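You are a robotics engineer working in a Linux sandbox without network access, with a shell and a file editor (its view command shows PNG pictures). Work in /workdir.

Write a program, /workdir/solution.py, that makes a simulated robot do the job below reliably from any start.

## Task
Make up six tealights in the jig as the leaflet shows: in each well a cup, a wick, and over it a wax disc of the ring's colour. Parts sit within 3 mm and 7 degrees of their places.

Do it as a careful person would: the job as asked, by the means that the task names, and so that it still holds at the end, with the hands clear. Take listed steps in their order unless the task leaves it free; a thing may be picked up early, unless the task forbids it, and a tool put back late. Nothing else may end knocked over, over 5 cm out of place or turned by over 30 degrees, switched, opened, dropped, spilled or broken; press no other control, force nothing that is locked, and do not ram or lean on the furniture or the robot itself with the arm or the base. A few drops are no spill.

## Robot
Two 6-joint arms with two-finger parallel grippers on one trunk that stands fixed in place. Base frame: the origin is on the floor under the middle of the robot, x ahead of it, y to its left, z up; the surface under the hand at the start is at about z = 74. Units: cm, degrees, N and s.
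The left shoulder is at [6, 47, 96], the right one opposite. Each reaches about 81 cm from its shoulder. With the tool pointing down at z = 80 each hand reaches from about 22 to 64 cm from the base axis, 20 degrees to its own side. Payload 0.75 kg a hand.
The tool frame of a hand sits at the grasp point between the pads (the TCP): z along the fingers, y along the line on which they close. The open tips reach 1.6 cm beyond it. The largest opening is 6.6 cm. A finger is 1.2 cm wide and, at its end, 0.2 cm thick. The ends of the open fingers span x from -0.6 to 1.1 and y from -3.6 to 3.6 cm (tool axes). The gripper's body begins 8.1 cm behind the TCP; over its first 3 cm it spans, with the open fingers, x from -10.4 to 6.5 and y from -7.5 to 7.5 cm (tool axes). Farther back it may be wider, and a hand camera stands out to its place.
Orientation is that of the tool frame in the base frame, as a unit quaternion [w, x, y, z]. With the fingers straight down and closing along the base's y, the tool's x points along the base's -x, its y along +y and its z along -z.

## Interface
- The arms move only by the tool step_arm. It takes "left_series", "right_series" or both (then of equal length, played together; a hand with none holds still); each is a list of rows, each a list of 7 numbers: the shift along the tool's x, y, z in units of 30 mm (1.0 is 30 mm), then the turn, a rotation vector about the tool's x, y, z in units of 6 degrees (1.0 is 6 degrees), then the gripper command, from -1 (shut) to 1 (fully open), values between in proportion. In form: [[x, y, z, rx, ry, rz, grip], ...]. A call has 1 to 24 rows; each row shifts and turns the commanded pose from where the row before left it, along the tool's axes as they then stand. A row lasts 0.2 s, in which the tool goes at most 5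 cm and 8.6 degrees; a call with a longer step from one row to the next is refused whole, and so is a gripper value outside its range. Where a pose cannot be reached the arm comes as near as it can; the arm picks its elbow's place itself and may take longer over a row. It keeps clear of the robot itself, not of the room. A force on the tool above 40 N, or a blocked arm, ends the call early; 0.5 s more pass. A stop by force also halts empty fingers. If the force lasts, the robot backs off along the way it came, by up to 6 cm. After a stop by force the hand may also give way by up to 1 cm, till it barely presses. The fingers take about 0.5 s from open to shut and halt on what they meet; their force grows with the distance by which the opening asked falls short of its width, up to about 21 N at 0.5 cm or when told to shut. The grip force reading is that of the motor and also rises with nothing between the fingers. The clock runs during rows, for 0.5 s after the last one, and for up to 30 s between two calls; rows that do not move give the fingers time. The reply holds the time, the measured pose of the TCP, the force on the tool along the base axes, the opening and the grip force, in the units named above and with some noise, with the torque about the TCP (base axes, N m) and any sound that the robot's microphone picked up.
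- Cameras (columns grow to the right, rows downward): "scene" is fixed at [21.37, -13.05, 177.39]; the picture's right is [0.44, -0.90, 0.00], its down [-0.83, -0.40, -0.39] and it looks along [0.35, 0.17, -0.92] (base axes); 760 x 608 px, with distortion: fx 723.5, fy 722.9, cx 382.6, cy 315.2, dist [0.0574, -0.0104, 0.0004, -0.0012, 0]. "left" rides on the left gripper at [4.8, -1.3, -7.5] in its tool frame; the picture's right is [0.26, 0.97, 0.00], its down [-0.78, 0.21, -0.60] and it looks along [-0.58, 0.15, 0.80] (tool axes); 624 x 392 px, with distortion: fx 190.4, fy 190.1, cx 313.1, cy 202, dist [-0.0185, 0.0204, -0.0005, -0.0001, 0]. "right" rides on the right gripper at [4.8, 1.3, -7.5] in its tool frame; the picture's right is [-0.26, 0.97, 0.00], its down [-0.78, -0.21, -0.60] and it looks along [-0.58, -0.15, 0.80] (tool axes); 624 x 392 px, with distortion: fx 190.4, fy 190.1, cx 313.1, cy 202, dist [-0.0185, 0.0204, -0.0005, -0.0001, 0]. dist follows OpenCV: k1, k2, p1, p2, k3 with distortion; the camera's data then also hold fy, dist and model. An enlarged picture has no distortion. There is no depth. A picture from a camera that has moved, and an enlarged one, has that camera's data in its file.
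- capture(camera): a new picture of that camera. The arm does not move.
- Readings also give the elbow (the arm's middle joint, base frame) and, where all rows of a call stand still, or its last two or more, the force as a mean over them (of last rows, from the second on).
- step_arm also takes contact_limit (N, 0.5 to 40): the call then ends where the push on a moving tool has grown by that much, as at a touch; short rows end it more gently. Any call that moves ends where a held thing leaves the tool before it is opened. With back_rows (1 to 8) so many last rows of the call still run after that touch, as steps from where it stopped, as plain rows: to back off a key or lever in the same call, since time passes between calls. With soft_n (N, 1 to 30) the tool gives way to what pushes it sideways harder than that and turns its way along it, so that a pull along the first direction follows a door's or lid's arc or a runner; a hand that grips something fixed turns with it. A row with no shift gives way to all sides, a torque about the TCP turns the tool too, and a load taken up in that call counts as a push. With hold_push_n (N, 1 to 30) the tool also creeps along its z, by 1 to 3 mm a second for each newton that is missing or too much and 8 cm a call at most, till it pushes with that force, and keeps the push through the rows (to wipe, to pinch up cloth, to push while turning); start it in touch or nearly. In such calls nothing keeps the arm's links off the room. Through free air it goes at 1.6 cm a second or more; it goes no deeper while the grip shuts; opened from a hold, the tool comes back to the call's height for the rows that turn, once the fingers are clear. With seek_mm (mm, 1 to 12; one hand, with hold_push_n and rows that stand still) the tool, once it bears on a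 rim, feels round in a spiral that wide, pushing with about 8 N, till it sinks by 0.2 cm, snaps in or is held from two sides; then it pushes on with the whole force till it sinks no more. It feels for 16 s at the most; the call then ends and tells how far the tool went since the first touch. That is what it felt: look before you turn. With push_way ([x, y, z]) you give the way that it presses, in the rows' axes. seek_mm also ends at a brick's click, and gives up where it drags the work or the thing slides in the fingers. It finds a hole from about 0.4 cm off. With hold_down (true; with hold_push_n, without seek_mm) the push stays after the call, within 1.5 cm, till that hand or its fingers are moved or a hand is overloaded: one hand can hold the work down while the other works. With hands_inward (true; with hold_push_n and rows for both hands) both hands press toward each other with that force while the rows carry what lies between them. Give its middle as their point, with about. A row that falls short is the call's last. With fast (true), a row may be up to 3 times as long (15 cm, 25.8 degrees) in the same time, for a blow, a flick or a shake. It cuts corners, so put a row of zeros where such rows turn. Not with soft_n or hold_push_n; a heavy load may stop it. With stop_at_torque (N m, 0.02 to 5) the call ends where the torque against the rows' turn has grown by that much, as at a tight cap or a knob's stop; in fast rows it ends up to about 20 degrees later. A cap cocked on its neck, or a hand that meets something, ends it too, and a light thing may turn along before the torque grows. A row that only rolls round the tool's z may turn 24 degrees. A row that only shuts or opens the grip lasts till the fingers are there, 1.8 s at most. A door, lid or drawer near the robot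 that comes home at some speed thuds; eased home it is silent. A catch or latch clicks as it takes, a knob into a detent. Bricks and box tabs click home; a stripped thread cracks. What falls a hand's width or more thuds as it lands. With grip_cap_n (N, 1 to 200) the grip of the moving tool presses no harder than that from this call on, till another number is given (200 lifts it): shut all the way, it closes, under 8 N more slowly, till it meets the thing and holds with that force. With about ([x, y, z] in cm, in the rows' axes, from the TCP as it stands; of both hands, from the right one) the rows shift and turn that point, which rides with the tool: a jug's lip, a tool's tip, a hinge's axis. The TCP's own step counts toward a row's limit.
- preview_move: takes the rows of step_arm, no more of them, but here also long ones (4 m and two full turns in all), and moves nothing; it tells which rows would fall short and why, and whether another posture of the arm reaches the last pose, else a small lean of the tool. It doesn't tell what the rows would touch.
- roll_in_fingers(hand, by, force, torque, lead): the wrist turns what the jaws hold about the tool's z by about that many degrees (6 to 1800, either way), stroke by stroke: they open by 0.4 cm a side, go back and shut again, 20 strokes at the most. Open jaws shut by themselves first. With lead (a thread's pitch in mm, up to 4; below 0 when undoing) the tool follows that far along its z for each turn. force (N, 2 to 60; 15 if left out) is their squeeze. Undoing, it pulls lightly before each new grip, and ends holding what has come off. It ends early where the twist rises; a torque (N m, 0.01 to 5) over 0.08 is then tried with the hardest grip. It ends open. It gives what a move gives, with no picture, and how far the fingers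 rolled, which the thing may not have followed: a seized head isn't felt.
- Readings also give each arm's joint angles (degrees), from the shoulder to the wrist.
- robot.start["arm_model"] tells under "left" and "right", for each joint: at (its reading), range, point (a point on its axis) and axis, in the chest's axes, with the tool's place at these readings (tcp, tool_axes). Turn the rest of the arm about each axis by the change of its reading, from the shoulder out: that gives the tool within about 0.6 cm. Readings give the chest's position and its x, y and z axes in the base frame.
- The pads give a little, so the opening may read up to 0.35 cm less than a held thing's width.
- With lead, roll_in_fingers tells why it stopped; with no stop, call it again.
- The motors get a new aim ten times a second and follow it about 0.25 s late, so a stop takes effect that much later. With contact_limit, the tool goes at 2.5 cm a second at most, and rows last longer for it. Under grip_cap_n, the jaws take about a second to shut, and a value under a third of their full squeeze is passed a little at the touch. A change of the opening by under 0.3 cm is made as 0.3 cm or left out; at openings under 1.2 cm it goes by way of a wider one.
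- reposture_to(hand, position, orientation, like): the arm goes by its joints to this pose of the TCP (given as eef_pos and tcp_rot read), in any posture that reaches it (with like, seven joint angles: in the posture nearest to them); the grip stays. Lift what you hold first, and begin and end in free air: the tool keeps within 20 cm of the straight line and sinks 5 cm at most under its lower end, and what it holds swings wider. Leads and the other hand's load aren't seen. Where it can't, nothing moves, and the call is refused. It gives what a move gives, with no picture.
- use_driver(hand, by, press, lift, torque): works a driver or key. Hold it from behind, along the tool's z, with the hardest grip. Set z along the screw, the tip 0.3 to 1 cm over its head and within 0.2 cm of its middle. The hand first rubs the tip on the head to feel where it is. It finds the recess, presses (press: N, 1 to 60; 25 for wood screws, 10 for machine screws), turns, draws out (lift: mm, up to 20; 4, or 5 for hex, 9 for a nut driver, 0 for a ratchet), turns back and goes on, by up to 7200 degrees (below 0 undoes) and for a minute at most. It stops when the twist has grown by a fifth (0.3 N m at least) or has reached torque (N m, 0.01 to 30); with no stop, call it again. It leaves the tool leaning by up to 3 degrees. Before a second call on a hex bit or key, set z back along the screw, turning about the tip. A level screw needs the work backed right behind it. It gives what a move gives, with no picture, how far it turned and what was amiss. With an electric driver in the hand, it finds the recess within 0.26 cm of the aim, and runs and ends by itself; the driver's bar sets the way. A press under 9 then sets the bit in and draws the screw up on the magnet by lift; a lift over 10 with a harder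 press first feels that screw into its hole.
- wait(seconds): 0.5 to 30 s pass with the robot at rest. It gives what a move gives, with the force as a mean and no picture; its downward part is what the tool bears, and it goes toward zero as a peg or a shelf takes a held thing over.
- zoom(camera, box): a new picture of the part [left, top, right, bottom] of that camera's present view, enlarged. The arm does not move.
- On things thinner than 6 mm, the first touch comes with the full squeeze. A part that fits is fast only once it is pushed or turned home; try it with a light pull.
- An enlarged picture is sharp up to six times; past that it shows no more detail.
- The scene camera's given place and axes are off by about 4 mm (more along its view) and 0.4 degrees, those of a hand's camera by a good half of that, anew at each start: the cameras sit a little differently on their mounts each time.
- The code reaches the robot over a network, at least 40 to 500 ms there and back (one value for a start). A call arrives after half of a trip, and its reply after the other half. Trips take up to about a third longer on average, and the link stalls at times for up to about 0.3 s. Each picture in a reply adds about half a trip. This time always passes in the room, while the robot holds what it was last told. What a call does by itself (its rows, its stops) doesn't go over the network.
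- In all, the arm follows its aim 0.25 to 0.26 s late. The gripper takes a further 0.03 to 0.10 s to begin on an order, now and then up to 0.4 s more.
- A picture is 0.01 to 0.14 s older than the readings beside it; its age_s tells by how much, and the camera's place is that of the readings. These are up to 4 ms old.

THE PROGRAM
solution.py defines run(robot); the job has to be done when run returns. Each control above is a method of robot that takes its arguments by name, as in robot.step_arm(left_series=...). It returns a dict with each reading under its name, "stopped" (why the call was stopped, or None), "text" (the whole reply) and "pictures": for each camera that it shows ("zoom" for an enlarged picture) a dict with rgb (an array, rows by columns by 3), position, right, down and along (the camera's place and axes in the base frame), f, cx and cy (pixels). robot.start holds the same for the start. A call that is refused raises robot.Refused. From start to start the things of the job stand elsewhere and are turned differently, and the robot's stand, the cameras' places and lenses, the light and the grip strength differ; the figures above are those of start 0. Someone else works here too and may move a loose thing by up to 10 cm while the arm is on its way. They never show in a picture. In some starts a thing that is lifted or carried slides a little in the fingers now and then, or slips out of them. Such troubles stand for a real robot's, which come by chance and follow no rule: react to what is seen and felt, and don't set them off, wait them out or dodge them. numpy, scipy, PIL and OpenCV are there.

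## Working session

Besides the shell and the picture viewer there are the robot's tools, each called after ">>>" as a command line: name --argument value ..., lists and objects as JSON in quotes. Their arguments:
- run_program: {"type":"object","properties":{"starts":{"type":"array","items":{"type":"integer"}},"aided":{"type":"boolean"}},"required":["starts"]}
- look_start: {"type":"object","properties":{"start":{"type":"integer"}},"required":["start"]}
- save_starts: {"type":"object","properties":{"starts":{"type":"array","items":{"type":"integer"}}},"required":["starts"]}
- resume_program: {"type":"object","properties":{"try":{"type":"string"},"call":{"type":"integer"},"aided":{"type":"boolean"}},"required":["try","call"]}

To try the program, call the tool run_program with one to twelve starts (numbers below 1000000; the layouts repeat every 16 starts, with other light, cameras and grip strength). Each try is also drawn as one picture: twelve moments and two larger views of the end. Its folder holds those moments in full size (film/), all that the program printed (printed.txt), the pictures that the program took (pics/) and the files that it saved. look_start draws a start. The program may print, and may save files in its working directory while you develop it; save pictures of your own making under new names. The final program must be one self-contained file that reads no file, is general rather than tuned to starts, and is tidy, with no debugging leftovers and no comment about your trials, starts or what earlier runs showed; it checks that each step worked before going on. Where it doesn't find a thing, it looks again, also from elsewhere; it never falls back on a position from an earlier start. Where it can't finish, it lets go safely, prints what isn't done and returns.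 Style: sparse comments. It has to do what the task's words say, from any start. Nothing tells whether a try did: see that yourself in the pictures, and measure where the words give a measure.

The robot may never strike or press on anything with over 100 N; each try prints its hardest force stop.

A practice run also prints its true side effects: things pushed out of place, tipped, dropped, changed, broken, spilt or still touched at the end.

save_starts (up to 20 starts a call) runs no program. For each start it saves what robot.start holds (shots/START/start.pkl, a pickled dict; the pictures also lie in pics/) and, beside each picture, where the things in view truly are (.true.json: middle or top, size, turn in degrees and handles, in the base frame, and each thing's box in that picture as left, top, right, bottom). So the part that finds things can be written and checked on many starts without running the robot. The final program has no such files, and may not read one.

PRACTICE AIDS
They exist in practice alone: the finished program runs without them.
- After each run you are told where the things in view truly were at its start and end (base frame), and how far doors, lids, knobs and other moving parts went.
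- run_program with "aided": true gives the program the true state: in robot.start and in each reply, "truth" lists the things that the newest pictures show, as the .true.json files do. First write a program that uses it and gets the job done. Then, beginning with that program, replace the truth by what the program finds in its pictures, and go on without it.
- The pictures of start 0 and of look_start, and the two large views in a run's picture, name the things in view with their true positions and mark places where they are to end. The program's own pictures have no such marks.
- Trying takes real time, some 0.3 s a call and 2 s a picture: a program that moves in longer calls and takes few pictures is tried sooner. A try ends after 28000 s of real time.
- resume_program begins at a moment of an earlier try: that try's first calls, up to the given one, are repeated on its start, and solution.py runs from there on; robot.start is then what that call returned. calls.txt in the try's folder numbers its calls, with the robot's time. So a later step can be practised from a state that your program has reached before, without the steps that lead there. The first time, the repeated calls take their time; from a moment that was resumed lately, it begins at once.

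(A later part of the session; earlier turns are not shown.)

```bash
cd /workdir && cat dev/p6_job.py
```

```text
# ---------------------------------------------------------------- the job

class Lost(Exception):
    """A thing is not where it was expected, or cannot be handled there."""


class Bench:
    """What is known of the work place, and the ways of looking at it."""
    HOVER = TABLE + 7.2

    def __init__(self, robot):
        self.arms, self.busy = [Arm(robot, side) for side in ('left', 'right')], None
        self.scene, self.jig, self.table = Scene(robot), Jig(), None
        self.loose, self.doubted, self.colours, self.searched_in_vain = [], [], [], []
        self.stacks, self.visits, self.latest = [{} for _ in Jig.WELLS], [], None

    @property
    def placed(self):
        return [part.carried(self.jig.p, self.jig.R) for stack in self.stacks for part in stack.values()]

    def use(self, arm):
        if self.busy not in (None, arm):
            self.busy.park()
        self.busy = arm

    def nearest_arm(self, p):
        return min(self.arms, key=lambda arm: norm(p - arm.chain.shoulder))

    def lookout(self, arm, target, height):
        """The handiest pose at that height over the target in which the tool points at it, or as near it as can be."""
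        for shortfall in range(0, 20, 2):
            aim = target + shortfall * unit((arm.chain.shoulder - target) * [1, 1, 0])
            R = leans(arm, aim)
            p = aim + R[..., 2] * height / R[:, 2:, 2]
            cost = strain(arm, p, R) + 10 * np.maximum(1 - self.table.room(p, R, [OPEN]), 0)
            if cost.min() < 20:
                return p[cost.argmin()], R[cost.argmin()]
        raise Lost('a place is out of reach')

    def fit_jig(self, view, p, R, extra=(), **options):
        for part in [part.carried(p, R) for stack in self.stacks for part in stack.values()] + list(extra):
            view = view.without(part.surface(), 0.1)
        return self.jig.fit([view], p, R, **options)

    def find_jig(self):
        """Find the jig with the scene camera, which the first sight of it also sets level."""
        self.use(None)
        middle, first = np.array([46, 0, TABLE]), self.jig.p is None
        view = self.scene.look(cube(middle, np.array([28, 30, 0])))
        p, R, _ = self.jig.search(view, middle, 22, rad(np.arange(-90, 90, 1.5)) + (0 if first else self.jig.yaw))
        view = self.scene.look(cube(p, np.array([11, 11, 0])))
        p, R, quality = self.fit_jig(view, p, R)
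        if quality < 0.25:
            raise Lost('the jig is not in sight')
        if first:
            rings = (p + Jig.WELLS @ R.T)[:, None] + 2.45 * heading(np.arange(24) * np.pi / 12)
            redness = np.median(-np.diff(np.log(view.colour(rings) + 5))[..., 0], 1)
            self.white = np.median(redness)
            self.colours = [colour_name(value - self.white) for value in redness]
            p, R = self.scene.level(p, R, Jig.TOP)
        self.jig.place(np.r_[p[:2], Jig.TOP], R)

    def sight_jig(self, arm, reach, twist):
        """The jig's pose as the hand camera sees it, and that view."""
        view = arm.look(self.jig.bounds(1 + reach / 2))
        p, R, spans = self.jig.p, self.jig.R, (0.4, 0.25, 0.12, 0.06, 0.04)
        if reach:
            p, R, _ = self.jig.search(view, p, reach, self.jig.yaw + rad(np.arange(-twist, twist + 1)))
            spans = (0.8, 0.6) + spans
        p, R, quality = self.fit_jig(view, p, R, spans=spans)
        return (p, R, view) if quality > 0.3 else None

    def calibrate(self, arm, count):
        """Fit the arm's model to views of the jig from postures that differ widely."""
        self.use(arm)
        self.beware()
        arm.sightings, arm.opening = [], OPEN
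        R = (leans(arm, self.jig.p, 36)[:, None] @ about(2, rad([-90, -45, 0, 45, 90]))).reshape(-1, 3, 3)
        p = self.jig.p - 10 * R[..., 2]
        cost = np.where(self.table.room(p, R, [OPEN]) > 3, strain(arm, p, R), np.inf)
        q, k = arm.solve(p, R) * [2, 2, 2, 1, 1, 0.5], cost.argmin()
        novelty = np.where(cost < cost[k] + 0.25 * count, np.inf, 0)
        for _ in range(2 * count):
            arm.travel(p[k], R[k])
            sight = self.sight_jig(arm, 4 if len(arm.sightings) < 3 else 2, 8)
            if sight:
                place, axes, view = sight
                spin = self.jig.R @ axes.T
                arm.sightings.append((arm.q, self.jig.p + spin @ (view.position - place), spin @ view.axes))
                arm.calibrate()
            if len(arm.sightings) == count:
                return
            novelty = np.minimum(novelty, norm(q - q[k], axis=1))
            k = novelty.argmax()
        raise Lost('the hand camera does not find the jig')

    def sift(self, view, centre, reach, axes):
        """The parts that a view shows near the centre. Upright ones are sought apart: many lines pass for a wick."""
        found = []
        for shape in axes:
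            guesses = match(shape, axes[shape][:1], [view], centre, reach, int(0.7 * reach)) \
                + match(shape, axes[shape][1:], [view], centre, reach, int((2.5 if shape is WICK else 1.5) * reach))
            for guess in guesses:
                part = self.table.rest(guess, view.position)
                if guess.score < (0.4 if shape is WICK else 0.15) or not self.table.may_hold(part.p):
                    continue
                part = self.table.rest(refine(part, [view], stiffness=(4, 4, 400, 30, 30, 30)), view.position)
                if part.score > 0.35 and self.credible(part, view):
                    found.append(self.coloured(part, view))
        return found

    def credible(self, part, view):
        in_well = self.well_under(part) is not None
        return plausible(part, view, self.table.on_mat(part), in_well) and not self.bare_well(part, view)

    def bare_well(self, part, view):
        """Whether what has the outline of a cup is an empty well, with a floor no brighter than the jig's top."""
        well, out = self.well_under(part), heading(np.arange(32) * np.pi / 16)
        if part.shape is not CUP or well is None:
            return False
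        floor = view.colour(self.jig.wells[well] - Jig.DEPTH * UP + np.reshape([0.4, 0.8, 1.2], (3, 1, 1)) * out)
        top = view.colour(self.jig.wells[well] + 3 * out[None])
        return np.percentile(floor[..., 1], 90) + 5 < 1.5 * (np.median(top[..., 1]) + 5)

    def well_under(self, part):
        distance = norm((self.jig.wells - part.middle)[:, :2], axis=1)
        return distance.argmin() if distance.min() < 2.6 else None

    def coloured(self, part, view):
        if part.shape is DISC:
            return replace(part, colour=colour_name(np.median(-np.diff(face(part, view))[:, 0]) - self.white))
        return part

    def adopt(self, found):
        """Keep the likeliest sightings, as many of each kind as are still to be placed."""
        found = [replace(part, score=part.score - 0.15 * self.doubts(part.middle))
                 for part in found if not self.accounted(part)]
        found, self.loose = distinct([part for part in found if part.score > 0.22] + self.loose), []
        for part in found:
            kin = [other for other in self.loose if (other.shape, other.colour) == (part.shape, part.colour)]
            if len(kin) < len(self.wells_for(part)):
                self.loose.append(part)

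    def doubts(self, p):
        """How often something has gone wrong at this point."""
        return sum(norm(p - spot) < 1.5 for spot in self.doubted)

    def accounted(self, part):
        """Whether a sighting is only that of something already placed, or of the well itself."""
        well = self.well_under(part)
        if well is None:
            return False
        if part.shape is WICK and part.tilt > 12:
            return part.score < 0.5
        return part.shape in self.stacks[well] or part.score < 0.55 or (
            part.shape is DISC and (DISC, well) not in self.visits and part.middle[2] < Jig.TOP + 0.5)

    def lacking(self, shape):
        return [well for well, stack in enumerate(self.stacks) if shape not in stack]

    def wells_for(self, part):
        return [well for well in self.lacking(part.shape) if part.colour in ('', self.colours[well])]

    def missing(self, shape):
        """Whether fewer parts of this kind are surely in sight than are still to be placed."""
        return sum(part.shape is shape and part.score > 0.45 for part in self.loose) < len(self.lacking(shape))

    def survey(self):
        """Find the jig and, if any is unaccounted for, the parts."""
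        self.find_jig()
        if self.table is None:
            self.table = Table(self.scene.look(cube(np.array([52, 0, TABLE]), np.array([24, 56, 0]))), self.jig)
        if any(map(self.missing, SHAPES)):
            centres = [np.array([x, y, TABLE + 1.5]) for x, y in product((31, 48, 65), np.arange(-42.5, 45, 17))]
            self.adopt([part for centre in centres for part in
                        self.sift(self.scene.look(cube(centre, np.array([11, 11, 1.5]))), centre, 12.5, USUAL)])

    def wanted(self, shape):
        """Each loose part of this kind with each well that it could go into."""
        return [(part, well) for part in self.loose if part.shape is shape for well in self.wells_for(part)]

    def search(self, shape):
        """Go over the table with the hand cameras, from where a part was last handled, till none is missing."""
        spots = [np.array([x, y, TABLE + 1.5]) for x, y in product(range(24, 75, 10), range(-50, 51, 10))]
        spots = sorted([*self.jig.wells, *filter(self.table.may_hold, spots)], key=lambda p: norm(p - self.latest))
        axes = {shape: np.vstack([RESTING[shape], LEANING[shape]])}
        self.beware()
        for centre in [part.middle for part in self.loose if part.shape is shape and part.score <= 0.45] + spots:
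            arm = self.nearest_arm(centre + [0, 15 * np.sign(self.latest[1]), 0])
            self.use(arm)
            arm.opening = OPEN
            arm.travel(*self.lookout(arm, centre, 11), 86)
            found = self.sift(arm.look(cube(centre, np.array([9, 9, 1]))), centre, 7.5, axes)
            self.adopt([part for part in found if part.score - self.table.oddness(part) > 0.5])
            if self.wanted(shape) and not self.missing(shape):
                return
        self.searched_in_vain.append(shape)
        self.table.scope += 6
        raise Lost(f'a {shape.name} is not in sight')

    def identify(self, part, views):
        """The part's pose as the views show it, near where it was."""
        shape, well, spans = part.shape, self.well_under(part), (0.2, 0.15, 0.1, 0.06)
        in_cup = well is not None and CUP in self.stacks[well] and shape is WICK
        fits = [refine(replace(part, in_cup=in_cup), views, spans)]
        for axes, count, gives in ((RESTING[shape], 3, (1e6, 10)), (LEANING[shape], 6, (10,))):
            guesses = match(shape, axes, views, part.middle, 2.5, count, in_cup)
            if count == 3:
                guesses += [self.table.rest(match(shape, axes, [view], part.middle, 2.5, 1, in_cup)[0], view.position)
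                            for view in views]
            guesses += [guess.flipped() for guess in guesses if shape is DISC]
            fits += [refine(guess, views, spans, (4, 4, 4, give, give, 10)) for guess, give in product(guesses, gives)]
        fits = [fit for fit in fits if fit.score > 0.35 and self.table.hover(fit) > -0.5
                and any(self.credible(fit, view) for view in views)]
        if not fits:
            self.doubted.append(part.middle)
            raise Lost(f'no {shape.name} there')
        best = max(fits, key=lambda fit: self.merit(fit, views))
        return replace(best, colour=part.colour, score=max(best.score, 0.5))

    def merit(self, part, views):
        ends = np.mean([ends_show(part, view) for view in views]) if part.shape is WICK else 1
        return part.score - 0.3 * (1 - ends) - self.table.oddness(part)

    def look_twice(self, arm, part, p, R):
        """Views of a part past the open fingers, from two places to either side of the pose."""
        self.table.beware(self.table.heights(self.loose + self.placed + [part]))
        side = unit(R[:, 1] * [1, 1, 0])
        steps = np.array(list(product(np.arange(-7, 8), (-4, -2.5, -1, 0.5, 2), (0, 2))))
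        places, turned = p + steps @ [side, np.cross(UP, side), UP], np.tile(R, (len(steps), 1, 1))
        seen = arm.sight.shows((np.vstack([part.surface()[::3], cube(part.middle, 1.3)]) - places[:, None]) @ R)
        cost = 10 * (1 - seen.mean(1)) + 0.02 * dot(steps, steps) + 0.2 * abs(steps[:, 1] + 1) \
            + 5 * np.maximum(1 - self.table.room(places, turned, [OPEN]), 0) + 100 * ~arm.reaches(places, R)
        cost = cost + cost[:, None] + 0.6 * np.maximum(7 - abs(steps[:, 0] - steps[:, :1]), 0)
        arm.opening, views = OPEN, []
        for place in sorted(places[list(np.unravel_index(cost.argmin(), cost.shape))], key=lambda a: -norm(a - p)):
            self.go(arm, place, R)
            views.append(arm.look(cube(part.middle, 3.2)))
        return views

    def go(self, arm, p, R):
        """Move on at hovering height, or higher for a long way or a turn."""
        here, turned = arm.pose()
        arm.travel(p, R, self.HOVER + 3 * (norm(here - p) > 10 or norm(rotvec(R @ turned.T)) > 0.3))

    def seat(self, shape, well):
        """The part as it is to sit in the well: a wick or disc goes by the cup."""
        centre = self.stacks[well][CUP].p if CUP in self.stacks[well] else Jig.WELLS[well]
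        return Part(shape, np.r_[centre[:2], shape.seat - Jig.DEPTH], np.eye(3)).carried(self.jig.p, self.jig.R)

    def in_seat(self, seat, views):
        """The best fit of a part in this seat or, for a disc, cocked in the cup over it."""
        spans = (0.2, 0.14, 0.09, 0.06)
        if seat.shape is not DISC:
            stiffness = (4, 4, 1e3 if seat.shape is WICK else 4, 10, 10, 10)
            return refine(replace(seat, in_cup=seat.shape is WICK), views, spans, stiffness)
        level = [refine(replace(seat, p=seat.p - 0.05 * UP + shift), views, spans, (4, 4, 4, 1e5, 1e5, 10))
                 for shift in np.vstack([0 * UP, 0.12 * cone((90, 4))])]
        cocked = [refine(guess, views, spans)
                  for guess in match(DISC, cone((0, 1), (10, 8), (22, 12)), views, seat.middle + 0.6 * UP, 1, 4)]
        return max(level + [fit for fit in cocked if fit.middle[2] > seat.middle[2] + 0.25], key=lambda fit: fit.score)

    def next_well(self, part):
        """The well under the part, if such a part is the next to go into it."""
        well = self.well_under(part)
        return well if well in self.wells_for(part) and len(self.stacks[well]) == SHAPES.index(part.shape) else None

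    def claim(self, part, views):
        """Count the part as placed if the views show it seated in the well under it."""
        shape, well = part.shape, self.next_well(part)
        if well is None:
            return False
        seat = self.seat(shape, well)
        fit = replace(self.in_seat(seat, views), colour=part.colour)
        offset = fit.middle - seat.middle
        if fit.score < (0.25 if shape is WICK else 0.45) or all(self.bare_well(fit, view) for view in views):
            return False
        if shape is DISC and not any(self.credible(fit, view) for view in views):
            return False
        if fit.tilt > 5 or abs(offset[2]) > 0.22 or norm(offset[:2]) > (0.35 if shape is DISC else 0.22):
            return False
        self.stacks[well][shape] = fit.relative(self.jig.p, self.jig.R)
        return True

    def audit(self):
        """Strike out the tealights that the scene camera does not show."""
        self.find_jig()
        view = self.scene.look(self.jig.bounds(1))
        for stack, colour in zip(self.stacks, self.colours):
            if DISC in stack and self.coloured(stack[DISC].carried(self.jig.p, self.jig.R), view).colour != colour:
                del stack[DISC]

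    def beware(self, well=None, shift=0.0, others=()):
        """Set the obstacles for the hand, but for the wick of that well."""
        placed = [part.carried(self.jig.p, self.jig.R) for k, stack in enumerate(self.stacks)
                  for part in stack.values() if k != well or part.shape is CUP]
        self.table.beware(self.table.heights([*self.loose, *placed, *others]) + shift)
```

```bash
cd /workdir && cat dev/p7_do.py
```

```text
class Job(Bench):
    """The handling."""
    WORK = np.array([33.0, 0.0, Jig.TOP])  # where both arms reach all wells from above

    def __init__(self, robot):
        super().__init__(robot)
        self.troubles = Lost, Stopped, robot.Refused
        self.home, self.held, self.width, self.tried = None, None, 0, []

    def shove(self, arm, goal, tolerance, twist):
        """Slide the jig with a fingertip till it is at the goal (place, yaw) within the tolerances."""
        def remaining(offset, turned):
            far = np.maximum(abs(offset) - tolerance / 2, 0)
            return far / 3.5 + np.maximum(deg(abs(turned)) - twist / 2 - 1.5 * far, 0) / 12

        self.use(arm)
        goal = complex(*goal[0][:2]), goal[1]
        for _ in range(18):
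            if abs(complex(*self.jig.p[:2]) - goal[0]) < tolerance and deg(abs(wrap(self.jig.yaw - goal[1]))) < twist:
                return
            heights = self.table.heights(self.loose, with_jig=False)
            stroke = next_stroke(self.table, heights, arm.chain.shoulder, goal, remaining, self.lacking(CUP))
            if stroke is None:
                return
            point, way, length, hooked = stroke
            self.stroke(arm, point, way, length, hooked)
            self.jig.p = self.jig.p + 0.7 * length * way
            self.follow_jig(arm)
        raise Lost('the jig does not slide into place')

    def stroke(self, arm, point, way, length, hooked):
        """One push or pull. A pull makes the soft arm rise, so it bears down as the load comes on."""
        R = leans(arm, point)
        tips, sides = (np.vstack([x, x * [1, -1, 1]]) @ np.swapaxes(R, 1, 2) for x in (TIP, FINGER_POINTS))
        offset = -tips.mean(1) * [1, 1, 0] - (tips[..., 2].min(1) + (0.55 if hooked else 0.9))[:, None] * UP
        tips, sides = tips + offset[:, None], sides + offset[:, None]
        lead = np.where(sides[..., 2] < 0.1, sides @ way, 0).max(1)[:, None] * way
        start, end = point + offset - (2 * way if hooked else lead + 0.6 * way), point + offset - lead + length * way
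        wedging = 0 if hooked else lead @ way - (tips @ way).max(1)  # a finger's flank would press the jig down
        cost = (np.maximum((0 if hooked else 0.5) - R[..., 2] @ way, 0) / 0.2) ** 2 + 8 * wedging
        for p, things in ((start, self.loose + self.placed), (end + 1.5 * way, self.loose)):
            self.table.beware(self.table.heights(things, with_jig=False))
            cost += strain(arm, p, R) - 40 * np.minimum(self.table.room(p, R, [0]), 0)
        start, end, R, arm.opening = start[cost.argmin()], end[cost.argmin()], R[cost.argmin()], 0.0
        arm.travel(start + 4 * UP, R, 82)
        arm.move(start, R, 1.2, learn=False)
        against = max(way @ unit((arm.chain.shoulder - point) * [1, 1, 0]), 0)
        press = (2.5 * against + 0.3 * hooked) * UP
        try:
            aim = end + (0.8 + 2 * against) * way - press
            arm.move([start + way, start + (1 + 2 * against) * way - press, aim], R, 0.6, learn=False)
            short = (end - arm.pose()[0]) @ way
            if short > 0.2:
                arm.move(aim + min(short, 1.5) * way, R, 0.6, learn=False)
        except Stopped:
            pass
        back = arm.pose()[0] - 0.5 * way
        arm.move([back, back + 4.5 * UP], R, learn=False)

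    def follow_jig(self, arm):
        arm.opening = OPEN
        arm.travel(*self.lookout(arm, self.jig.p, 10), 82)
        sight = self.sight_jig(arm, 5, 35)
        if sight:
            self.jig.place(*sight[:2])
        else:
            self.find_jig()
            self.use(arm)

    def over(self, p):
        return np.r_[p[:2], max(p[2] + 2.5, self.HOVER)]

    def choose_grasp(self, arm, part, well, like):
        """The best tool pose on the part, by preference one that can also seat it, and the width there."""
        shape, seat = part.shape, self.seat(part.shape, well)
        self.beware(well)
        onward = grasps(arm, self.table, replace(seat, p=seat.p + (shape.drop - 0.05) * UP), 0)[2].min(0)
        self.beware(shift=np.clip(self.table.hover(part), -0.3, 0.3) - 0.1 * (part.tilt > 60))
        p, R, cost = grasps(arm, self.table, part, 0.7)
        cost += HOLDS[shape][2] + np.minimum(onward, 7) + unlike(R, like)
        best = np.unravel_index(cost.argmin(), cost.shape)
        if np.isinf(cost[best]) or self.hangs(part, 1):
            self.loose.append(part)
            self.doubted.append(part.middle)
            raise Lost(f'no room to grip the {shape.name}')
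        return p[best], R[best], HOLDS[shape][3][best[1]]

    def pick(self, arm, part, well):
        """Take the part up, unless a close look shows that it sits in a well already."""
        self.use(arm)
        self.beware()
        (above, looking), like = self.lookout(arm, part.middle, 6), None
        for _ in range(4):
            part = self.examine(arm, part, above, looking)
            if part is None:
                return
            p, R, self.width = self.choose_grasp(arm, part, well, like)
            if unlike(R, looking) < 0.6:
                break
            above, looking, like = self.over(p), R, R
        self.reach_down(arm, p, R, self.width)
        self.held = centred(replace(part, in_cup=False).relative(*arm.pose()))
        arm.fingers(0, SQUEEZE)
        arm.move([p + unit(UP - R[2, 1] * R[:, 1]), self.over(p)], R, 1.2)
        self.inspect(arm, self.over(p), R)

    def reach_down(self, arm, p, R, width):
        arm.opening, way = width + SPARE, unit(UP - R[2, 1] * R[:, 1])
        arm.travel(self.over(p), R, self.HOVER)
        arm.move(p + 1.8 * way, R, 1.2)
        arm.move(p + 0.4 * way, R, 0.8)
        arm.settle(p, 0.1, 0.06, 6, keep_pressing=True)

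    def inspect(self, arm, p, R):
        """Go to the pose, and see where the part is in the fingers against two backgrounds."""
        views = []
        for point in (arm.within_reach(p + 1.6 * (R[:, 0] + arm.outward * R[:, 1]) * [1, 1, 0], R), p):
            self.go(arm, point, R)
            view = arm.look(cube(self.held.carried(*arm.pose()).middle, 2.2))
            views.append(view.relative(*view.tool))
        held = locate(self.held, views)
        if held.score < (0.38 if held.shape is CUP else 0.27) or abs(arm.width - self.width) > 0.6:
            raise Lost(f'the {held.shape.name} is not in the fingers as it was')
        self.held = held

    def choose_delivery(self, arm, goal, drop, like=None, tilt=0):
        """Tool poses that bring the held part to the goal, or as near over it as the hand has room, with costs."""
        held = self.held
        p, R = deliveries(held, goal, arm.pose()[1] if like is None else like, tilt)
        if tilt:
            p = p + (goal.p[2] - held.carried(p[0], R[0]).surface()[:, 2].min()) * UP
        lift = np.maximum(-self.table.room(p, R, (self.width, self.width + SPARE)), 0)
        return p + lift[:, None] * UP, R, np.where(lift < drop, strain(arm, p, R) + 4 * lift + unlike(R, like), np.inf)

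    def release(self, arm, R):
        """Let go, and look where the part has come to rest."""
        part, p, self.held = self.held.carried(*arm.pose()), arm.pose()[0], None
        self.latest = part.p
        arm.fingers(self.width + SPARE)
        arm.move([p + UP, self.over(p)], R, 1.2)
        part = self.table.rest(part, part.middle + UP)
        try:
            part = self.examine(arm, part, self.over(p), R)
        except self.troubles:
            self.loose.append(replace(part, score=0.3))
            raise
        if part:
            self.loose.append(part)

    def examine(self, arm, part, p, R):
        """Look at a part from both sides; gives it as it lies, or nothing if it is now counted as placed."""
        well = self.next_well(part)
        for attempt in range(5):
            views = self.look_twice(arm, part, p, R)
            if self.claim(part, views):
                return None
            if attempt == 4 or part.shape is not DISC or well is None:
                break
            disc = replace(self.in_seat(self.seat(DISC, well), views), colour=part.colour)
            if disc.score < 0.5 or not self.hangs(disc, 1.6) or not any(self.credible(disc, view) for view in views):
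                break
            on_rim = disc.p[2] + DISC.radius * np.sin(rad(disc.tilt)) > self.seat(CUP, well).p[2] + CUP.height - 0.25
            (self.unhook if on_rim else self.press_home)(arm, well, disc)
        return self.identify(part, views)

    def hangs(self, part, most):
        """Whether the part is a disc that has stuck in its cup, at most so far over its seat."""
        well = self.next_well(part)
        if part.shape is not DISC or well is None:
            return False
        offset = part.middle - self.seat(DISC, well).middle
        return norm(offset[:2]) < 0.6 and 0.2 < offset[2] < most

    def press_home(self, arm, well, disc):
        """Push down a disc that is wedged in its cup, with a fingertip on its high side and one on its low side."""
        way = unit(disc.axis * [1, 1, 0])
        yaws = np.arctan2(way[1], way[0]) + rad([60, 90, 120, -60, -90, -120])
        R = (about(2, yaws)[:, None] @ about(1, rad(np.arange(-30, 31, 6))) @ TOOL_DOWN).reshape(-1, 3, 3)
        tips = TIP @ np.swapaxes(R, 1, 2)
        p = self.seat(DISC, well).p + (DISC.height - tips[..., 2].min(1))[:, None] * UP - tips.mean(1) * [1, 1, 0]
        cost = strain(arm, p, R) + 10 * (R[..., 0] @ way) ** 2 + 4 * abs(R[:, 2, 0])
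        p, R, arm.opening = p[cost.argmin()], R[cost.argmin()], 2.0
        arm.travel(self.over(p), R, self.HOVER)
        arm.move(p + 1.4 * UP, R, 1.2)
        arm.settle(p + 1.4 * UP, 0.08, 0.2, 6)
        arm.move([p, p - 0.7 * UP], R, 0.3, learn=False)
        arm.move([p + 1.4 * UP, self.over(p)], R, 1.2, learn=False)

    def unhook(self, arm, well, disc):
        """Level a disc that hangs on the rim of its cup by lifting the wick, and draw it off toward its low side."""
        way = unit(disc.axis * [1, 1, 0])
        self.beware(well, others=[disc])
        wick = self.seat(WICK, well)
        p, R, cost = grasps(arm, self.table, replace(wick, p=wick.p + 0.8 * UP), 0.2)
        cost += HOLDS[WICK][2] - 2 * abs(R[..., 1] @ way)
        best = np.unravel_index(cost.argmin(), cost.shape)
        if cost[best] > 15:
            return
        p, R = p[best], R[best]
        self.reach_down(arm, p, R, 0.3)
        arm.fingers(0, SQUEEZE)
        try:
            arm.move(p + 1.3 * UP, R, 0.5, learn=False)
            arm.settle(p + 1.3 * UP, 0.2, 0.15, 2)
            arm.move(p + np.outer([1.3, 0.7, 0.5], UP) + np.outer([0.35, 0.3, 0], way), R, 0.3, learn=False)
            arm.move(p + 0.15 * UP, R, 0.3, learn=False)
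        finally:
            arm.fingers(0.3 + SPARE)
        arm.move([p + 1.5 * UP, self.over(p)], R, 1.2)

    def set_aside(self, arm):
        """Stand the part on a free spot within easy reach, or else lay it there so that the next grip can."""
        held, gaps, points = self.held, self.table.gaps(self.table.heights(self.loose)), self.table.points
        reach = norm(points[..., :2] - arm.chain.shoulder[:2], axis=-1)
        merit = np.minimum(gaps, 9) - 0.5 * abs(reach - 42) - 0.3 * abs(norm(points - self.jig.p, axis=-1) - 25)
        for place in self.tried:
            merit -= 5 * (norm((points - place)[..., :2], axis=-1) < 5)
        spot = Part(held.shape, np.r_[points.reshape(-1, 3)[merit.argmax(), :2], TABLE + 0.1], np.eye(3))
        self.tried.append(spot.p)
        self.beware()
        for tilt in (0, 8, 16, 24, 32, 45, 60, 75, 90, 100):
            p, R, cost = self.choose_delivery(arm, spot, 0.15, tilt=tilt)
            if tilt > 40 and held.shape is WICK:
                for k in np.flatnonzero(np.isfinite(cost))[::2]:
                    axis = unit(R[k] @ held.axis * [1, 1, 0]) * 0.98 - 0.19 * UP
                    lying = Part(WICK, spot.p + 0.65 * UP, upright(axis))
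                    cost[k] += min((grasps(arm, self.table, lying, 0.1)[2] + HOLDS[WICK][2]).min(), 50) - 100
            if np.isfinite(cost.min()):
                break
        else:
            raise Lost(f'no way to set the {held.shape.name} down')
        p, R = p[cost.argmin()], R[cost.argmin()]
        arm.travel(self.over(p), R)
        arm.move(p + 0.4 * UP, R, 0.5)
        arm.settle(p, 0.3, 0.08, 4)
        self.tried = []
        self.release(arm, R)

    def check_jig(self, arm, well):
        """Look at the jig past the held part."""
        part = self.held.carried(*arm.pose())
        view = arm.look(cube(self.jig.wells[well], np.array([6, 6, 0])))
        p, R, quality = self.fit_jig(view, self.jig.p, self.jig.R, [part], stiffness=(1, 1, 1, 1e7, 1e7, 3e4))
        if quality < 0.25:
            raise Lost('the jig has been moved')
        self.jig.place(p, R)

    def wick_tip(self, well, views):
        views = [view.without(self.held.carried(*view.tool).surface(), 0.1) for view in views]
        wick = self.stacks[well].pop(WICK).carried(self.jig.p, self.jig.R)
        if not self.claim(wick, views):
            self.loose.append(wick)
            raise Lost('the wick no longer stands in its place')
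        wick = self.stacks[well][WICK].carried(self.jig.p, self.jig.R)
        return wick.p + WICK.height * wick.axis

    def insert(self, arm, well):
        """Seat the held part in the well or, where this grip does not allow it, set it down for another."""
        shape, R = self.held.shape, None
        for stage in range(2):
            self.beware(well)
            seat = self.seat(shape, well)
            p, R, cost = self.choose_delivery(arm, seat, shape.drop + 0.1 * stage, R)
            if np.isinf(cost.min()):
                return self.set_aside(arm)
            p, R = p[cost.argmin()], R[cost.argmin()]
            if stage:
                break
            above = p + (self.HOVER + 0.2 - self.held.carried(p, R).p[2] - 1.4 * (shape is not DISC)) * UP
            views = []
            for side in (4, -4) * (shape is DISC):
                self.go(arm, arm.within_reach(above + (side * R[:, 1] - R[:, 0]) * [1, 1, 0], R), R)
                views.append(arm.look(cube(seat.p + 1.5 * UP, 2)))
            self.inspect(arm, above, R)
            self.check_jig(arm, well)
        end = self.held.carried(p, R).p
        self.visits.append((shape, well))
        if shape is CUP:
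            R = self.steer(arm, seat.p + (Jig.DEPTH + 0.25) * UP, R, 0.06, 0.15, 10)
            R = self.steer(arm, end + 0.03 * UP, R, 0.12, 0.1, 3)
        elif shape is WICK:
            end[2] = max(end[2], seat.p[2] + 0.2)
            R = self.steer(arm, seat.p + 1.8 * UP, R, 0.3, 0.5, 3)
            R = self.steer(arm, end, R, 0.05, 0.08, 12)
        else:
            R = self.thread(arm, self.wick_tip(well, views), seat.p + (CUP.height - shape.seat) * UP, R)
        self.release(arm, R)

    def steer(self, arm, point, R, *precision):
        """Bring the underside of the held part to the point; gives the orientation that the tool has come to."""
        arm.move(point - R @ self.held.p, R, 0.5)
        arm.settle(point, *precision, point=self.held.p)
        return arm.pose()[1]

    def thread(self, arm, tip, mouth, R):
        """Pass the disc over the tip of the wick, then feel for the mouth of the cup till the disc sinks into it."""
        R = self.steer(arm, tip + 0.25 * UP, R, 0.05, 0.12, 16)
        R = self.steer(arm, tip - 0.6 * UP, R, 0.3, 0.5, 3)
        for aside in (0, *0.18 * heading(rad([0, 120, 240, 60, 180, 300])), 0):
            R = self.steer(arm, mouth + aside + 0.2 * arm.arc(self.held.p), R, 0.05, 0.12, 16)
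            if arm.dip(self.held.p, mouth[2] - 0.4):
                break
        return R

    def transfer(self, shape):
        """Take the nearest part of this kind one step nearer to its well."""
        def effort(task):
            part, well = task
            shoulder = self.nearest_arm(part.p).chain.shoulder
            blocked = any(norm(other.middle - self.jig.wells[well]) < 4.2 for other in self.loose if other is not part)
            return norm(part.p - shoulder) + 0.1 * norm(self.jig.wells[well] - shoulder) + 200 * blocked \
                + 30 * (self.doubts(part.middle) + self.visits.count((shape, well))) + 100 * max(0.6 - part.score, 0)

        if not self.wanted(shape) or self.missing(shape) and shape not in self.searched_in_vain:
            self.search(shape)
        part, well = min(self.wanted(shape), key=effort)
        arm, self.latest = self.nearest_arm(part.p), part.p
        self.loose.remove(part)
        self.pick(arm, part, well)
        if self.held:
            self.insert(arm, well)

    def get_clear(self):
        """After a mishap, lift the hand and set down what it may still hold: shut fingers can hide a thin part."""
        arm = self.busy
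        if arm:
            p, R = arm.pose()
            self.latest = p
            arm.move(self.over(p), R, 1.2, learn=False)
            if self.held and (self.held.shape is not DISC or arm.width > 0.5):
                self.set_aside(arm)
            self.held = None

    def persist(self, step, done, patience):
        """Repeat a step till the work is done, taking stock anew after each mishap."""
        shaken, best, idle = False, 0, 0
        while not done() and idle < patience:
            try:
                if shaken:
                    self.get_clear()
                    self.survey()
                shaken = False
                step()
            except self.troubles as trouble:
                print(trouble)
                shaken = True
                if 'left the tool' in str(trouble) and self.busy.width < 0.5:
                    self.held = None
            best, idle = max(best, len(self.placed)), 0 if len(self.placed) > best else idle + 1
        return done()

    def begin(self):
        for arm in self.arms:
            arm.come_round()
            arm.park()
        self.survey()
        self.home, self.latest = (self.jig.p, self.jig.yaw), self.jig.p

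    def advance(self):
        if norm(self.jig.p - self.WORK) > 4:
            arm = self.nearest_arm(self.jig.p)
            if not arm.sightings:
                self.calibrate(arm, 4)
            self.shove(arm, (self.WORK, self.home[1]), 2.6, 20)
        for arm in self.arms:
            if len(arm.sightings) < 7:
                self.find_jig()
                self.calibrate(arm, 10)
        self.transfer(next(shape for shape in SHAPES if self.lacking(shape)))

    def jig_is_home(self):
        return norm(self.jig.p - self.home[0]) < 2.5 and deg(abs(wrap(self.jig.yaw - self.home[1]))) < 14

    def put_jig_back(self):
        for arm in sorted(self.arms, key=lambda arm: norm(self.home[0] - arm.chain.shoulder)):
            if arm.sightings and not self.jig_is_home():
                self.shove(arm, self.home, 1.8, 10)
        self.audit()

    def do(self):
        if not self.persist(self.begin, lambda: self.home is not None, 3):
            print('Not done: nothing is made up, as the jig was not found.')
            return
        for _ in range(2):
            finished = self.persist(self.advance, lambda: not self.lacking(DISC) or self.searched_in_vain[3:], 20)
            self.persist(self.get_clear, lambda: self.held is None, 3)
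            self.persist(self.put_jig_back, self.jig_is_home, 4)
            if not finished or not self.lacking(DISC):
                break
        if not self.jig_is_home():
            print('Not done: the jig is not back in its place.')
        self.persist(lambda: self.use(None), lambda: self.busy is None, 3)
        for shape in SHAPES:
            if self.lacking(shape):
                print(f'Not done: {len(self.lacking(shape))} of the wells lack their {shape.name}.')


def run(robot):
    Job(robot).do()
```

```bash
cd /workdir && cat dev/p4_parts.py; cat dev/ld.py; cat dev/e14.py; cat dev/ed.py
```

```text
# ---------------------------------------------------------------- parts

@dataclass(eq=False)
class Shape:
    """A turned part. Its pose is the middle of its underside and the direction of its axis."""
    name: str
    radius: float
    height: float
    circles: tuple
    pinch: float  # how far from its axis the fingers meet
    seat: float  # its height over the floor of a well
    drop: float  # the most that it may fall into its seat

    def outline(self, p, R, view, in_cup=False):
        """Points and tangents of the edges that the view can show; a shiny cup swallows the foot of a wick."""
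        axis, eye = R[:, 2], view.position - p
        sunk = in_cup and axis[2] > 0.96
        front = unit(eye - (eye @ axis) * axis)
        side, above, away = np.cross(axis, front), eye @ axis, eye @ front
        points, tangents = [], []
        for radius, height, kind in self.circles:
            angle = np.linspace(0, 2 * np.pi, int(16 + 22 * radius), endpoint=False)[:, None]
            out = np.cos(angle) * front + np.sin(angle) * side
            point, facing = radius * out + height * axis, np.cos(angle[:, 0]) * away > radius
            mouth = point + (eye - point) * (self.height - height) / max(above - height, 1e-3)
            seen = {'top': facing | (above > height), 'bottom': facing | (above < height),
                    'on top': above > height + 0.2 * away, 'beneath': above < height - 0.2 * away,
                    'inside': norm(mouth - self.height * axis, axis=1) < self.radius - 0.1,
                    'plate': facing | (abs(above) > 0.25 * away)}[kind]
            seen = seen & np.full(len(point), not sunk)
            points.append(point[seen])
            tangents.append(np.cross(axis, out)[seen])
        radius, low = (STEM, 0.45) if self is WICK else (self.radius, 0.1)
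        if away > 1.5 * radius:
            count = int(8 * (self.height - low) * away / norm(eye)) + 1
            heights = np.linspace(low, self.height - 0.1, count + 2)[1:-1, None]
            for sign in (-1, 1):
                out = radius / away * front + sign * np.sqrt(1 - (radius / away) ** 2) * side
                points.append(radius * out + heights * axis)
                tangents.append(np.tile(axis, (count, 1)))
        if self is WICK:
            onward = unit(np.cross(side, eye - self.height * axis))
            onward *= np.sign(onward @ axis + 1e-9)
            angle = np.linspace([-1], [1], 4 + int(8 * away / norm(eye)))
            points.append((self.height - STEM) * axis + STEM * (np.cos(angle) * onward + np.sin(angle) * side))
            tangents.append(np.cos(angle) * side - np.sin(angle) * onward)
        points, tangents = p + np.vstack(points), np.vstack(tangents)
        seen = view.shows(points)
        return points[seen], tangents[seen], None


STEM = 0.115
# A cup would be crushed by a grip across it, so it is taken by its wall.
CUP = Shape('cup', 1.84, 1.5,
            ((1.84, 1.5, 'top'), (1.81, 0.03, 'bottom'), (1.77, 0.1, 'inside'), (0.88, 0.15, 'inside')),
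            pinch=1.8, seat=0, drop=0.35)
WICK = Shape('wick', 0.735, 3.4, ((0.735, 0.05, 'plate'),), pinch=0, seat=0.1, drop=0.25)
DISC = Shape('disc', 1.7, 1.2, ((1.7, 1.2, 'top'), (1.7, 0, 'bottom'), (0.22, 1.2, 'on top'),
                                (1.06, 0, 'beneath'), (0.22, 0.44, 'beneath')),
             pinch=0, seat=0.2, drop=1.1)
SHAPES = CUP, WICK, DISC


@dataclass(eq=False)
class Part:
    shape: Shape
    p: np.ndarray
    R: np.ndarray
    score: float = 0.0
    colour: str = ''
    in_cup: bool = False

    @property
    def axis(self):
        return self.R[:, 2]

    @property
    def middle(self):
        return self.p + self.axis * self.shape.height / 2

    @property
    def tilt(self):
        return angle_between(self.axis, UP)

    def outline(self, p, R, view):
        return self.shape.outline(p, R, view, self.in_cup)

    def surface(self):
        """Points on the part's outside."""
        shape, out = self.shape, heading(np.arange(48) * np.pi / 24) @ self.R.T
        rings = {WICK: [(0, h) for h in np.linspace(0, WICK.height, 18)], CUP: [(CUP.radius, CUP.height)],
                 DISC: [(r, DISC.height) for r in np.linspace(DISC.radius, 0.3, 4)]}[shape]
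        return self.p + np.vstack([r * out + h * self.axis for r, h in [(shape.radius, 0)] + rings])

    def flipped(self):
        return replace(self, p=self.p + self.shape.height * self.axis, R=upright(-self.axis))

    def carried(self, p, R):
        """The part moved from a thing's own frame into the base frame."""
        return replace(self, p=p + R @ self.p, R=R @ self.R)

    def relative(self, p, R):
        return self.carried(-R.T @ p, R.T)


def cone(*rings):
    """Directions given as rings of (tilt, count)."""
    return np.vstack([np.sin(rad(tilt)) * heading(np.arange(count) * 2 * np.pi / count) + np.cos(rad(tilt)) * UP
                      for tilt, count in rings])


USUAL = {CUP: cone((0, 1), (24, 8)), DISC: cone((0, 1), (26, 8)), WICK: cone((0, 1), (42, 16), (101, 36))}
RESTING = {CUP: cone((0, 1), (90, 24)), DISC: cone((0, 1), (90, 24), (180, 1)), WICK: cone((0, 1), (101, 36))}
LEANING = {CUP: cone((22, 12), (55, 12)), DISC: cone((25, 12), (55, 12)),
           WICK: cone(*((tilt, int(34 * np.sin(rad(tilt)))) for tilt in (12, 24, 35, 46, 57, 68, 79, 90, 112, 124)))}


def upright(axis):
    """A frame with this z axis and a level y axis."""
    side = unit(np.cross(UP, axis + [1e-4, 0, 0]))
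    return np.stack([np.cross(side, axis), side, axis], -1)


def likeness(shape, axes, view, centre, reach, in_cup):
    """A patch of the view, and for each axis and pixel of it how well a part with its middle there fits."""
    patch, size = view.patch(centre, reach + 0.2, 11), 29
    field = cv2.GaussianBlur(np.dstack([patch.grain()] + [patch.ridges(7)] * (shape is WICK)), (0, 0), 0.8)
    whole, maps = replace(patch, free=np.ones_like(patch.free)), []

    def cells(points):
        return tuple(np.clip(np.round(patch.project(points) - patch.centre).astype(int) + size, 0, 2 * size).T[::-1])

    for axis in axes:
        foot = centre - axis * shape.height / 2
        points, tangents, _ = shape.outline(foot, upright(axis), whole, in_cup)
        template = np.zeros((2 * size + 1, 2 * size + 1, field.shape[2]), np.float32)
        np.add.at(template[..., :2], cells(points), patch.expected_grain(points, tangents) / (len(points) + 10))
        if shape is WICK:
            onward = np.linspace(0.35, 1, 8)[:, None] * unit(axis - (axis @ patch.axes[:, 2]) * patch.axes[:, 2])
            np.add.at(template[..., 2], cells(foot + np.linspace(0.8, 3.2, 20)[:, None] * axis), 0.025)
            np.add.at(template[..., 2], cells(np.vstack([foot - onward, foot + WICK.height * axis + onward])), -0.03)
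        maps.append(cv2.matchTemplate(field, template, cv2.TM_CCORR))
    return replace(patch, centre=patch.centre - size), np.array(maps)


def match(shape, axes, views, centre, reach, count, in_cup=False):
    """The poses within reach of the centre whose outlines best follow the edges. Only a second view gives depth."""
    (patch, scores), *others = [likeness(shape, axes, view, centre, reach + 2.6, in_cup) for view in views]
    rays = np.indices(scores.shape[1:])[::-1].transpose(1, 2, 0) - patch.centre
    rays = np.dstack([rays / patch.f, np.ones(scores.shape[1:])]) @ patch.axes.T
    depths = norm(centre - patch.position) + (np.linspace(-2, 2, 17) if others else np.zeros(1))
    middles, scores = patch.position + depths[:, None, None, None] * rays, scores[:, None]
    for other, maps in others:
        u, v = np.clip(np.round(other.project(middles)).astype(int), 0, maps.shape[1] - 1).transpose(3, 0, 1, 2)
        scores = scores + maps[:, v, u]
    depth, scores, found = scores.argmax(1), scores.max(1) / len(views), []
    for _ in range(count):
        k, v, u = best = np.unravel_index(scores.argmax(), scores.shape)
        foot = middles[depth[best], v, u] - axes[k] * shape.height / 2
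        found.append(Part(shape, foot, upright(axes[k]), scores[best], in_cup=in_cup))
        near, alike = (6, 17) if reach < 3 else (12, 181)
        scores[angle_between(axes, axes[k]) < alike, max(v - near, 0):v + near + 1, max(u - near, 0):u + near + 1] = -1
    return found


def agreement(part, views):
    """How well the edges in the views run along the part's outline, from 0 to 1."""
    values = []
    for view in views:
        patch = view.patch(part.middle, 2.6, min(20, view.f / norm(part.middle - view.position)))
        points, tangents, _ = part.outline(part.p, part.R, patch)
        pixels = tuple(np.round(patch.project(points)[:, ::-1]).astype(int).T)
        values.append(dot(cv2.GaussianBlur(patch.grain(), (0, 0), 0.7)[pixels], patch.expected_grain(points, tangents)))
    values = np.concatenate(values)
    return float(values.sum() / (len(values) + 4 * len(views)))


def refine(part, views, spans=(0.3, 0.18, 0.1, 0.06), stiffness=(4, 4, 4, 10, 10, 10)):
    p, R, _ = align(part.outline, part.p, part.R, views, spans, stiffness)
    part = replace(part, p=p, R=R)
    return replace(part, score=agreement(part, views))


def face(part, view):
    """Log colours over the end of a cup or disc that is turned to the camera."""
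    end = part.middle + np.sign(part.axis @ (view.position - part.middle)) * part.axis * part.shape.height / 2
    points = end + np.linspace(0.55, 1.35, 4)[:, None, None] * (heading(np.arange(16) * np.pi / 8) @ part.R.T)
    return np.log(view.colour(points) + 5)[view.shows(points)]


def colour_name(redness):
    return 'red' if redness > 0.22 else 'green' if redness < -0.14 else 'cream'


def stem_shows(wick, view, on_mat):
    """Whether a pale yellow line runs along the wick and ends at its tip, unlike a mat's brown edge or a scratch."""
    side = np.cross(wick.axis, unit(view.position - wick.middle))
    points = wick.p + np.r_[np.linspace(1, 3.2, 12), 3.6, 3.72, 3.85, 4.2, 4.6][:, None, None] * wick.axis
    points = points + np.array([[-0.3], [0.3], [-0.06], [0], [0.06]]) * unit(side)
    colours, seen = np.log(view.colour(points) + 5), view.shows(points[:, 3])
    red, yellow = colours[..., 0], colours[..., 0] - colours[..., 2]
    brighter, yellower = (x[:, 2:].max(1, keepdims=True) - x[:, :2] for x in (red, yellow))
    if wick.tilt < 10:
        return norm(side) < 0.3 or np.mean(((yellower.max(1) > 0.06) | (brighter.max(1) > 0.6))[:12] & seen[:12]) > 0.3
    stem = seen & (brighter.min(1) > (0.55 if on_mat else -0.04)) & (yellower.min(1) > 0.02) & (yellower.max(1) < 0.3)
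    stem &= on_mat | (yellower.min(1) > 0.07)
    return stem[:12].sum() > max(0.45 * seen[:12].sum(), 2) and (wick.tilt < 60 or stem[12:].sum() < 2)


def ends_show(wick, view):
    """From 0 to 1, how well the foot stands out on both sides and the stem's colour stops at the tip."""
    def differ(a, b):
        step = np.log(view.colour(a) + 5).mean(1) - np.log(view.colour(b) + 5).mean(1)
        change = 0.4 * abs(step.mean(-1)) + np.ptp(step, axis=-1)
        return np.where(view.shows(a).all(1) & view.shows(b).all(1), np.clip(change / 0.12 - 0.25, 0, 1), 0.5)

    sight = unit(view.position - wick.middle)
    side, short = unit(np.cross(wick.axis, sight)), np.array([[-0.06], [0], [0.06]])
    across = np.array([[[-1]], [[1]]]) * side
    foot = differ(*(wick.p + 0.04 * wick.axis + (radius + short) * across for radius in (0.55, 0.95))).min()
    stem, tip = (wick.p + (height + short[None]) * wick.axis for height in (2.4, 3.22))
    beyond = wick.p + WICK.height * wick.axis + (0.25 + short[None]) * np.cross(sight, side)
    return (foot + min(1 - differ(stem, tip)[0], differ(stem, beyond)[0])) / 2


def plausible(part, view, on_mat, in_well):
    """Whether the colours fit: wax is even but for the shade in a well, a cup is uneven and grey."""
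    if part.shape is WICK:
        return stem_shows(part, view, on_mat)
    colours = face(part, view)
    if len(colours) < 16:
        return False
    spread = np.subtract(*np.percentile(colours[:, 1], (88, 12)))
    if part.shape is DISC:
        return spread < (0.08 if view.tool is None else 0.25) + 0.2 * in_well
    bright = np.exp(np.percentile(colours[:, 1], 70)) > 0.45 * np.percentile(view.image[::8, ::8, 1], 90)
    return bright and spread > 0.08 and np.ptp(np.median(colours, 0)) < 0.3


def distinct(parts):
    """The best of each cluster of sightings."""
    kept = []
    for part in sorted(parts, key=lambda part: 0.08 * (part.tilt > 10) - part.score):
        if all(norm((part.middle - other.middle)[:2]) > 1.9 for other in kept):
            kept.append(part)
    return kept
import pickle,sys,glob,time,numpy as np,cv2
sys.path.insert(0,'/workdir/dev')
from plot import *
import os
for f in sorted(glob.glob('/workdir/dev/p[0-9]_*.py')): exec(compile(open(f).read(),f,'exec'))
np.set_printoptions(precision=2,suppress=True,linewidth=220)
Part.__repr__ = lambda s: '<%s%s %s t%.0f@%.0f s%.2f>' % (s.colour[:1], s.shape.name, s.p, s.tilt, deg(np.arctan2(s.axis[1], s.axis[0])), s.score)
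def unpack(v):
    if isinstance(v,list): return [unpack(x) for x in v]
    if isinstance(v,tuple) and len(v) and isinstance(v[0],str):
        if v[0]=='part': return Part({'cup':CUP,'wick':WICK,'disc':DISC}[v[1]],*v[2:])
        if v[0]=='view':
            im=v[1] if v[1].ndim==3 else cv2.imdecode(v[1],1); sh=im.shape[:2]
            return View(im.astype(np.float32),*v[2:6],np.unpackbits(v[6])[:sh[0]*sh[1]].reshape(sh) if len(v)>6 else np.pad(np.ones(np.subtract(sh,6),np.uint8),3))
    return v
class Log:
    def __init__(s,run): s.L=pickle.load(open(glob.glob(f'/workdir/runs/{run}*/log.pkl')[0],'rb'))
    def __len__(s): return len(s.L)
    def __getitem__(s,i):
        d={k:unpack(v) for k,v in s.L[i][1].items()}
        if 'tool' in d: d['v'].tool=d['tool']
        return d
    def tags(s,t): return [i for i,x in enumerate(s.L) if x[0]==t]
load=Log
def bgr(v,g=0.7): return np.ascontiguousarray((255*(np.clip(v.image,0,255)/255)**g).astype(np.uint8)[...,::-1])
def dots(im,v,P,c=(0,0,255),r=1):
    for u in v.project(np.reshape(P,(-1,3))): cv2.circle(im,(int(round(u[0]*8)),int(round(u[1]*8))),r*8,c,-1,cv2.LINE_AA,3)
    return im
def label(im,t): cv2.putText(im,str(t),(3,14),0,.45,(0,255,255)); return im
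def show(L,items,path,n=4,half=2.8,scale=62,raw=False):
    """items: (look index, part index or Part or None)"""
    ims=[]
    for i,j in items:
        v=L[i]['v']; part=L[j]['part'] if isinstance(j,int) else j
        if isinstance(part,Part): pv=v.patch(part.middle,half,scale)
        else: pv=v.patch(part,half,scale)
        im=bgr(pv); im[pv.free==0]=(im[pv.free==0]*0.75).astype(np.uint8)
        if isinstance(part,Part) and not raw: dots(im,pv,part.shape.outline(part.p,part.R,pv)[0])
        ims.append(label(im,'%d %s'%(i,'%.2f'%agreement(part,[v]) if isinstance(part,Part) else '')))
    grid(ims,n,path)
def rh_map(items,rs,hs):
    """edge strength along circles (r,h) about the part's axis; items: (view, p, R)"""
    out=np.zeros((len(hs),len(rs))); ang=np.linspace(0,2*np.pi,90,endpoint=False)
    for v,p,R in items:
        o=heading(ang)@R.T; t=heading(ang+np.pi/2)@R.T
        for a,h in enumerate(hs):
            P=p+h*R[:,2]+rs[:,None,None]*o
            n=unit(np.cross(P-v.position,t))
            c=norm(v.colour(P+0.015*n)-v.colour(P-0.015*n),axis=-1); c=c/(c+20)
            out[a]+=(c*v.shows(P)).mean(1)
    return out/len(items)
def rh_show(M,rs,hs,k=4):
    im=cv2.resize((255*(M-M.min())/np.ptp(M)).astype(np.uint8),None,fx=k,fy=k,interpolation=cv2.INTER_CUBIC); im=cv2.cvtColor(im,8)[::-1].copy()
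    from scipy.ndimage import maximum_filter
    pk=np.argwhere((M==maximum_filter(M,9))&(M>M.min()+0.45*np.ptp(M)))
    for a,b in pk: cv2.putText(im,'%.2f,%.2f'%(rs[b],hs[a]),(max(0,b*k-70),max(10,im.shape[0]-a*k-6)),0,.4,(0,255,255))
    print([(round(rs[b],3),round(hs[a],2),round(M[a,b],2)) for a,b in pk])
    return im
def tile(L,i,c=None,part=None,half=2.4,scale=58,g=0.85):
    while L.L[i][0] not in ('look','scene','end'): i+=1
    v=L[i]['v']
    if c is None: c=part.middle if part else L[i]['tool'][0]+L[i]['tool'][1]@[0.1,0,2.6]
    pv=v.patch(np.array(c,float),half,scale); im=bgr(pv,g); im[pv.free==0]=(im[pv.free==0]*0.75).astype(np.uint8)
    if part: dots(im,pv,part.outline(part.p,part.R,pv)[0])
    return label(im,'%d %s'%(i,'%.2f'%agreement(part,[v]) if part else ''))
def bench(L,k=0):
    b=Bench.__new__(Bench); s=L[L.tags('survey')[k]]; t=L[L.tags('table')[0]]
    b.jig=Jig(); b.jig.p,b.jig.R=s['jig']; b.stacks=[{} for _ in range(6)]; b.doubted=[]; b.visits=[]; b.loose=[]; b.white=s['white']; b.colours=s['colours']
    T=Table.__new__(Table); T.jig=b.jig; T.scope=15; T.floor=t['floor'].astype(float).round(2); T.fixed=t['fixed'].astype(float).round(2); T.sure=cv2.erode(T.floor,np.ones((5,5))); b.table=T; T.back=t['back']
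    T.points=np.dstack([T.CORNER+np.indices(T.CELLS).transpose(1,2,0)*T.PITCH,np.full(T.CELLS,T.MAT_TOP)]); T.off_mat=T.distances(T.floor==TABLE); T.near=T.far=T.fixed
    return b
def truth(start,name):
    import json
    return [t for t in json.load(open(f'/workdir/shots/{start%16}/pics/000_scene.true.json'))['things'] if name in t['name']]
def run(robot):
  try:
    job=Job(robot); trace()
    job.do()
    keep('end',v=job.scene.look(job.jig.bounds(1)))
    summary(job)
  finally: dump()
import glob
def _f(f): return glob.glob('/workdir/dev/'+f+'*')[0] if not f.endswith('.py') else '/workdir/dev/'+f
def sub(f, a, b):
    f=_f(f); s=open(f).read(); assert s.count(a)==1,(f,a,s.count(a)); open(f,'w').write(s.replace(a,b))
def cut(f, a, b, new):
    f=_f(f); s=open(f).read(); i=s.index(a); j=s.index(b,i) if b else len(s); open(f,'w').write(s[:i]+new+s[j:])
```

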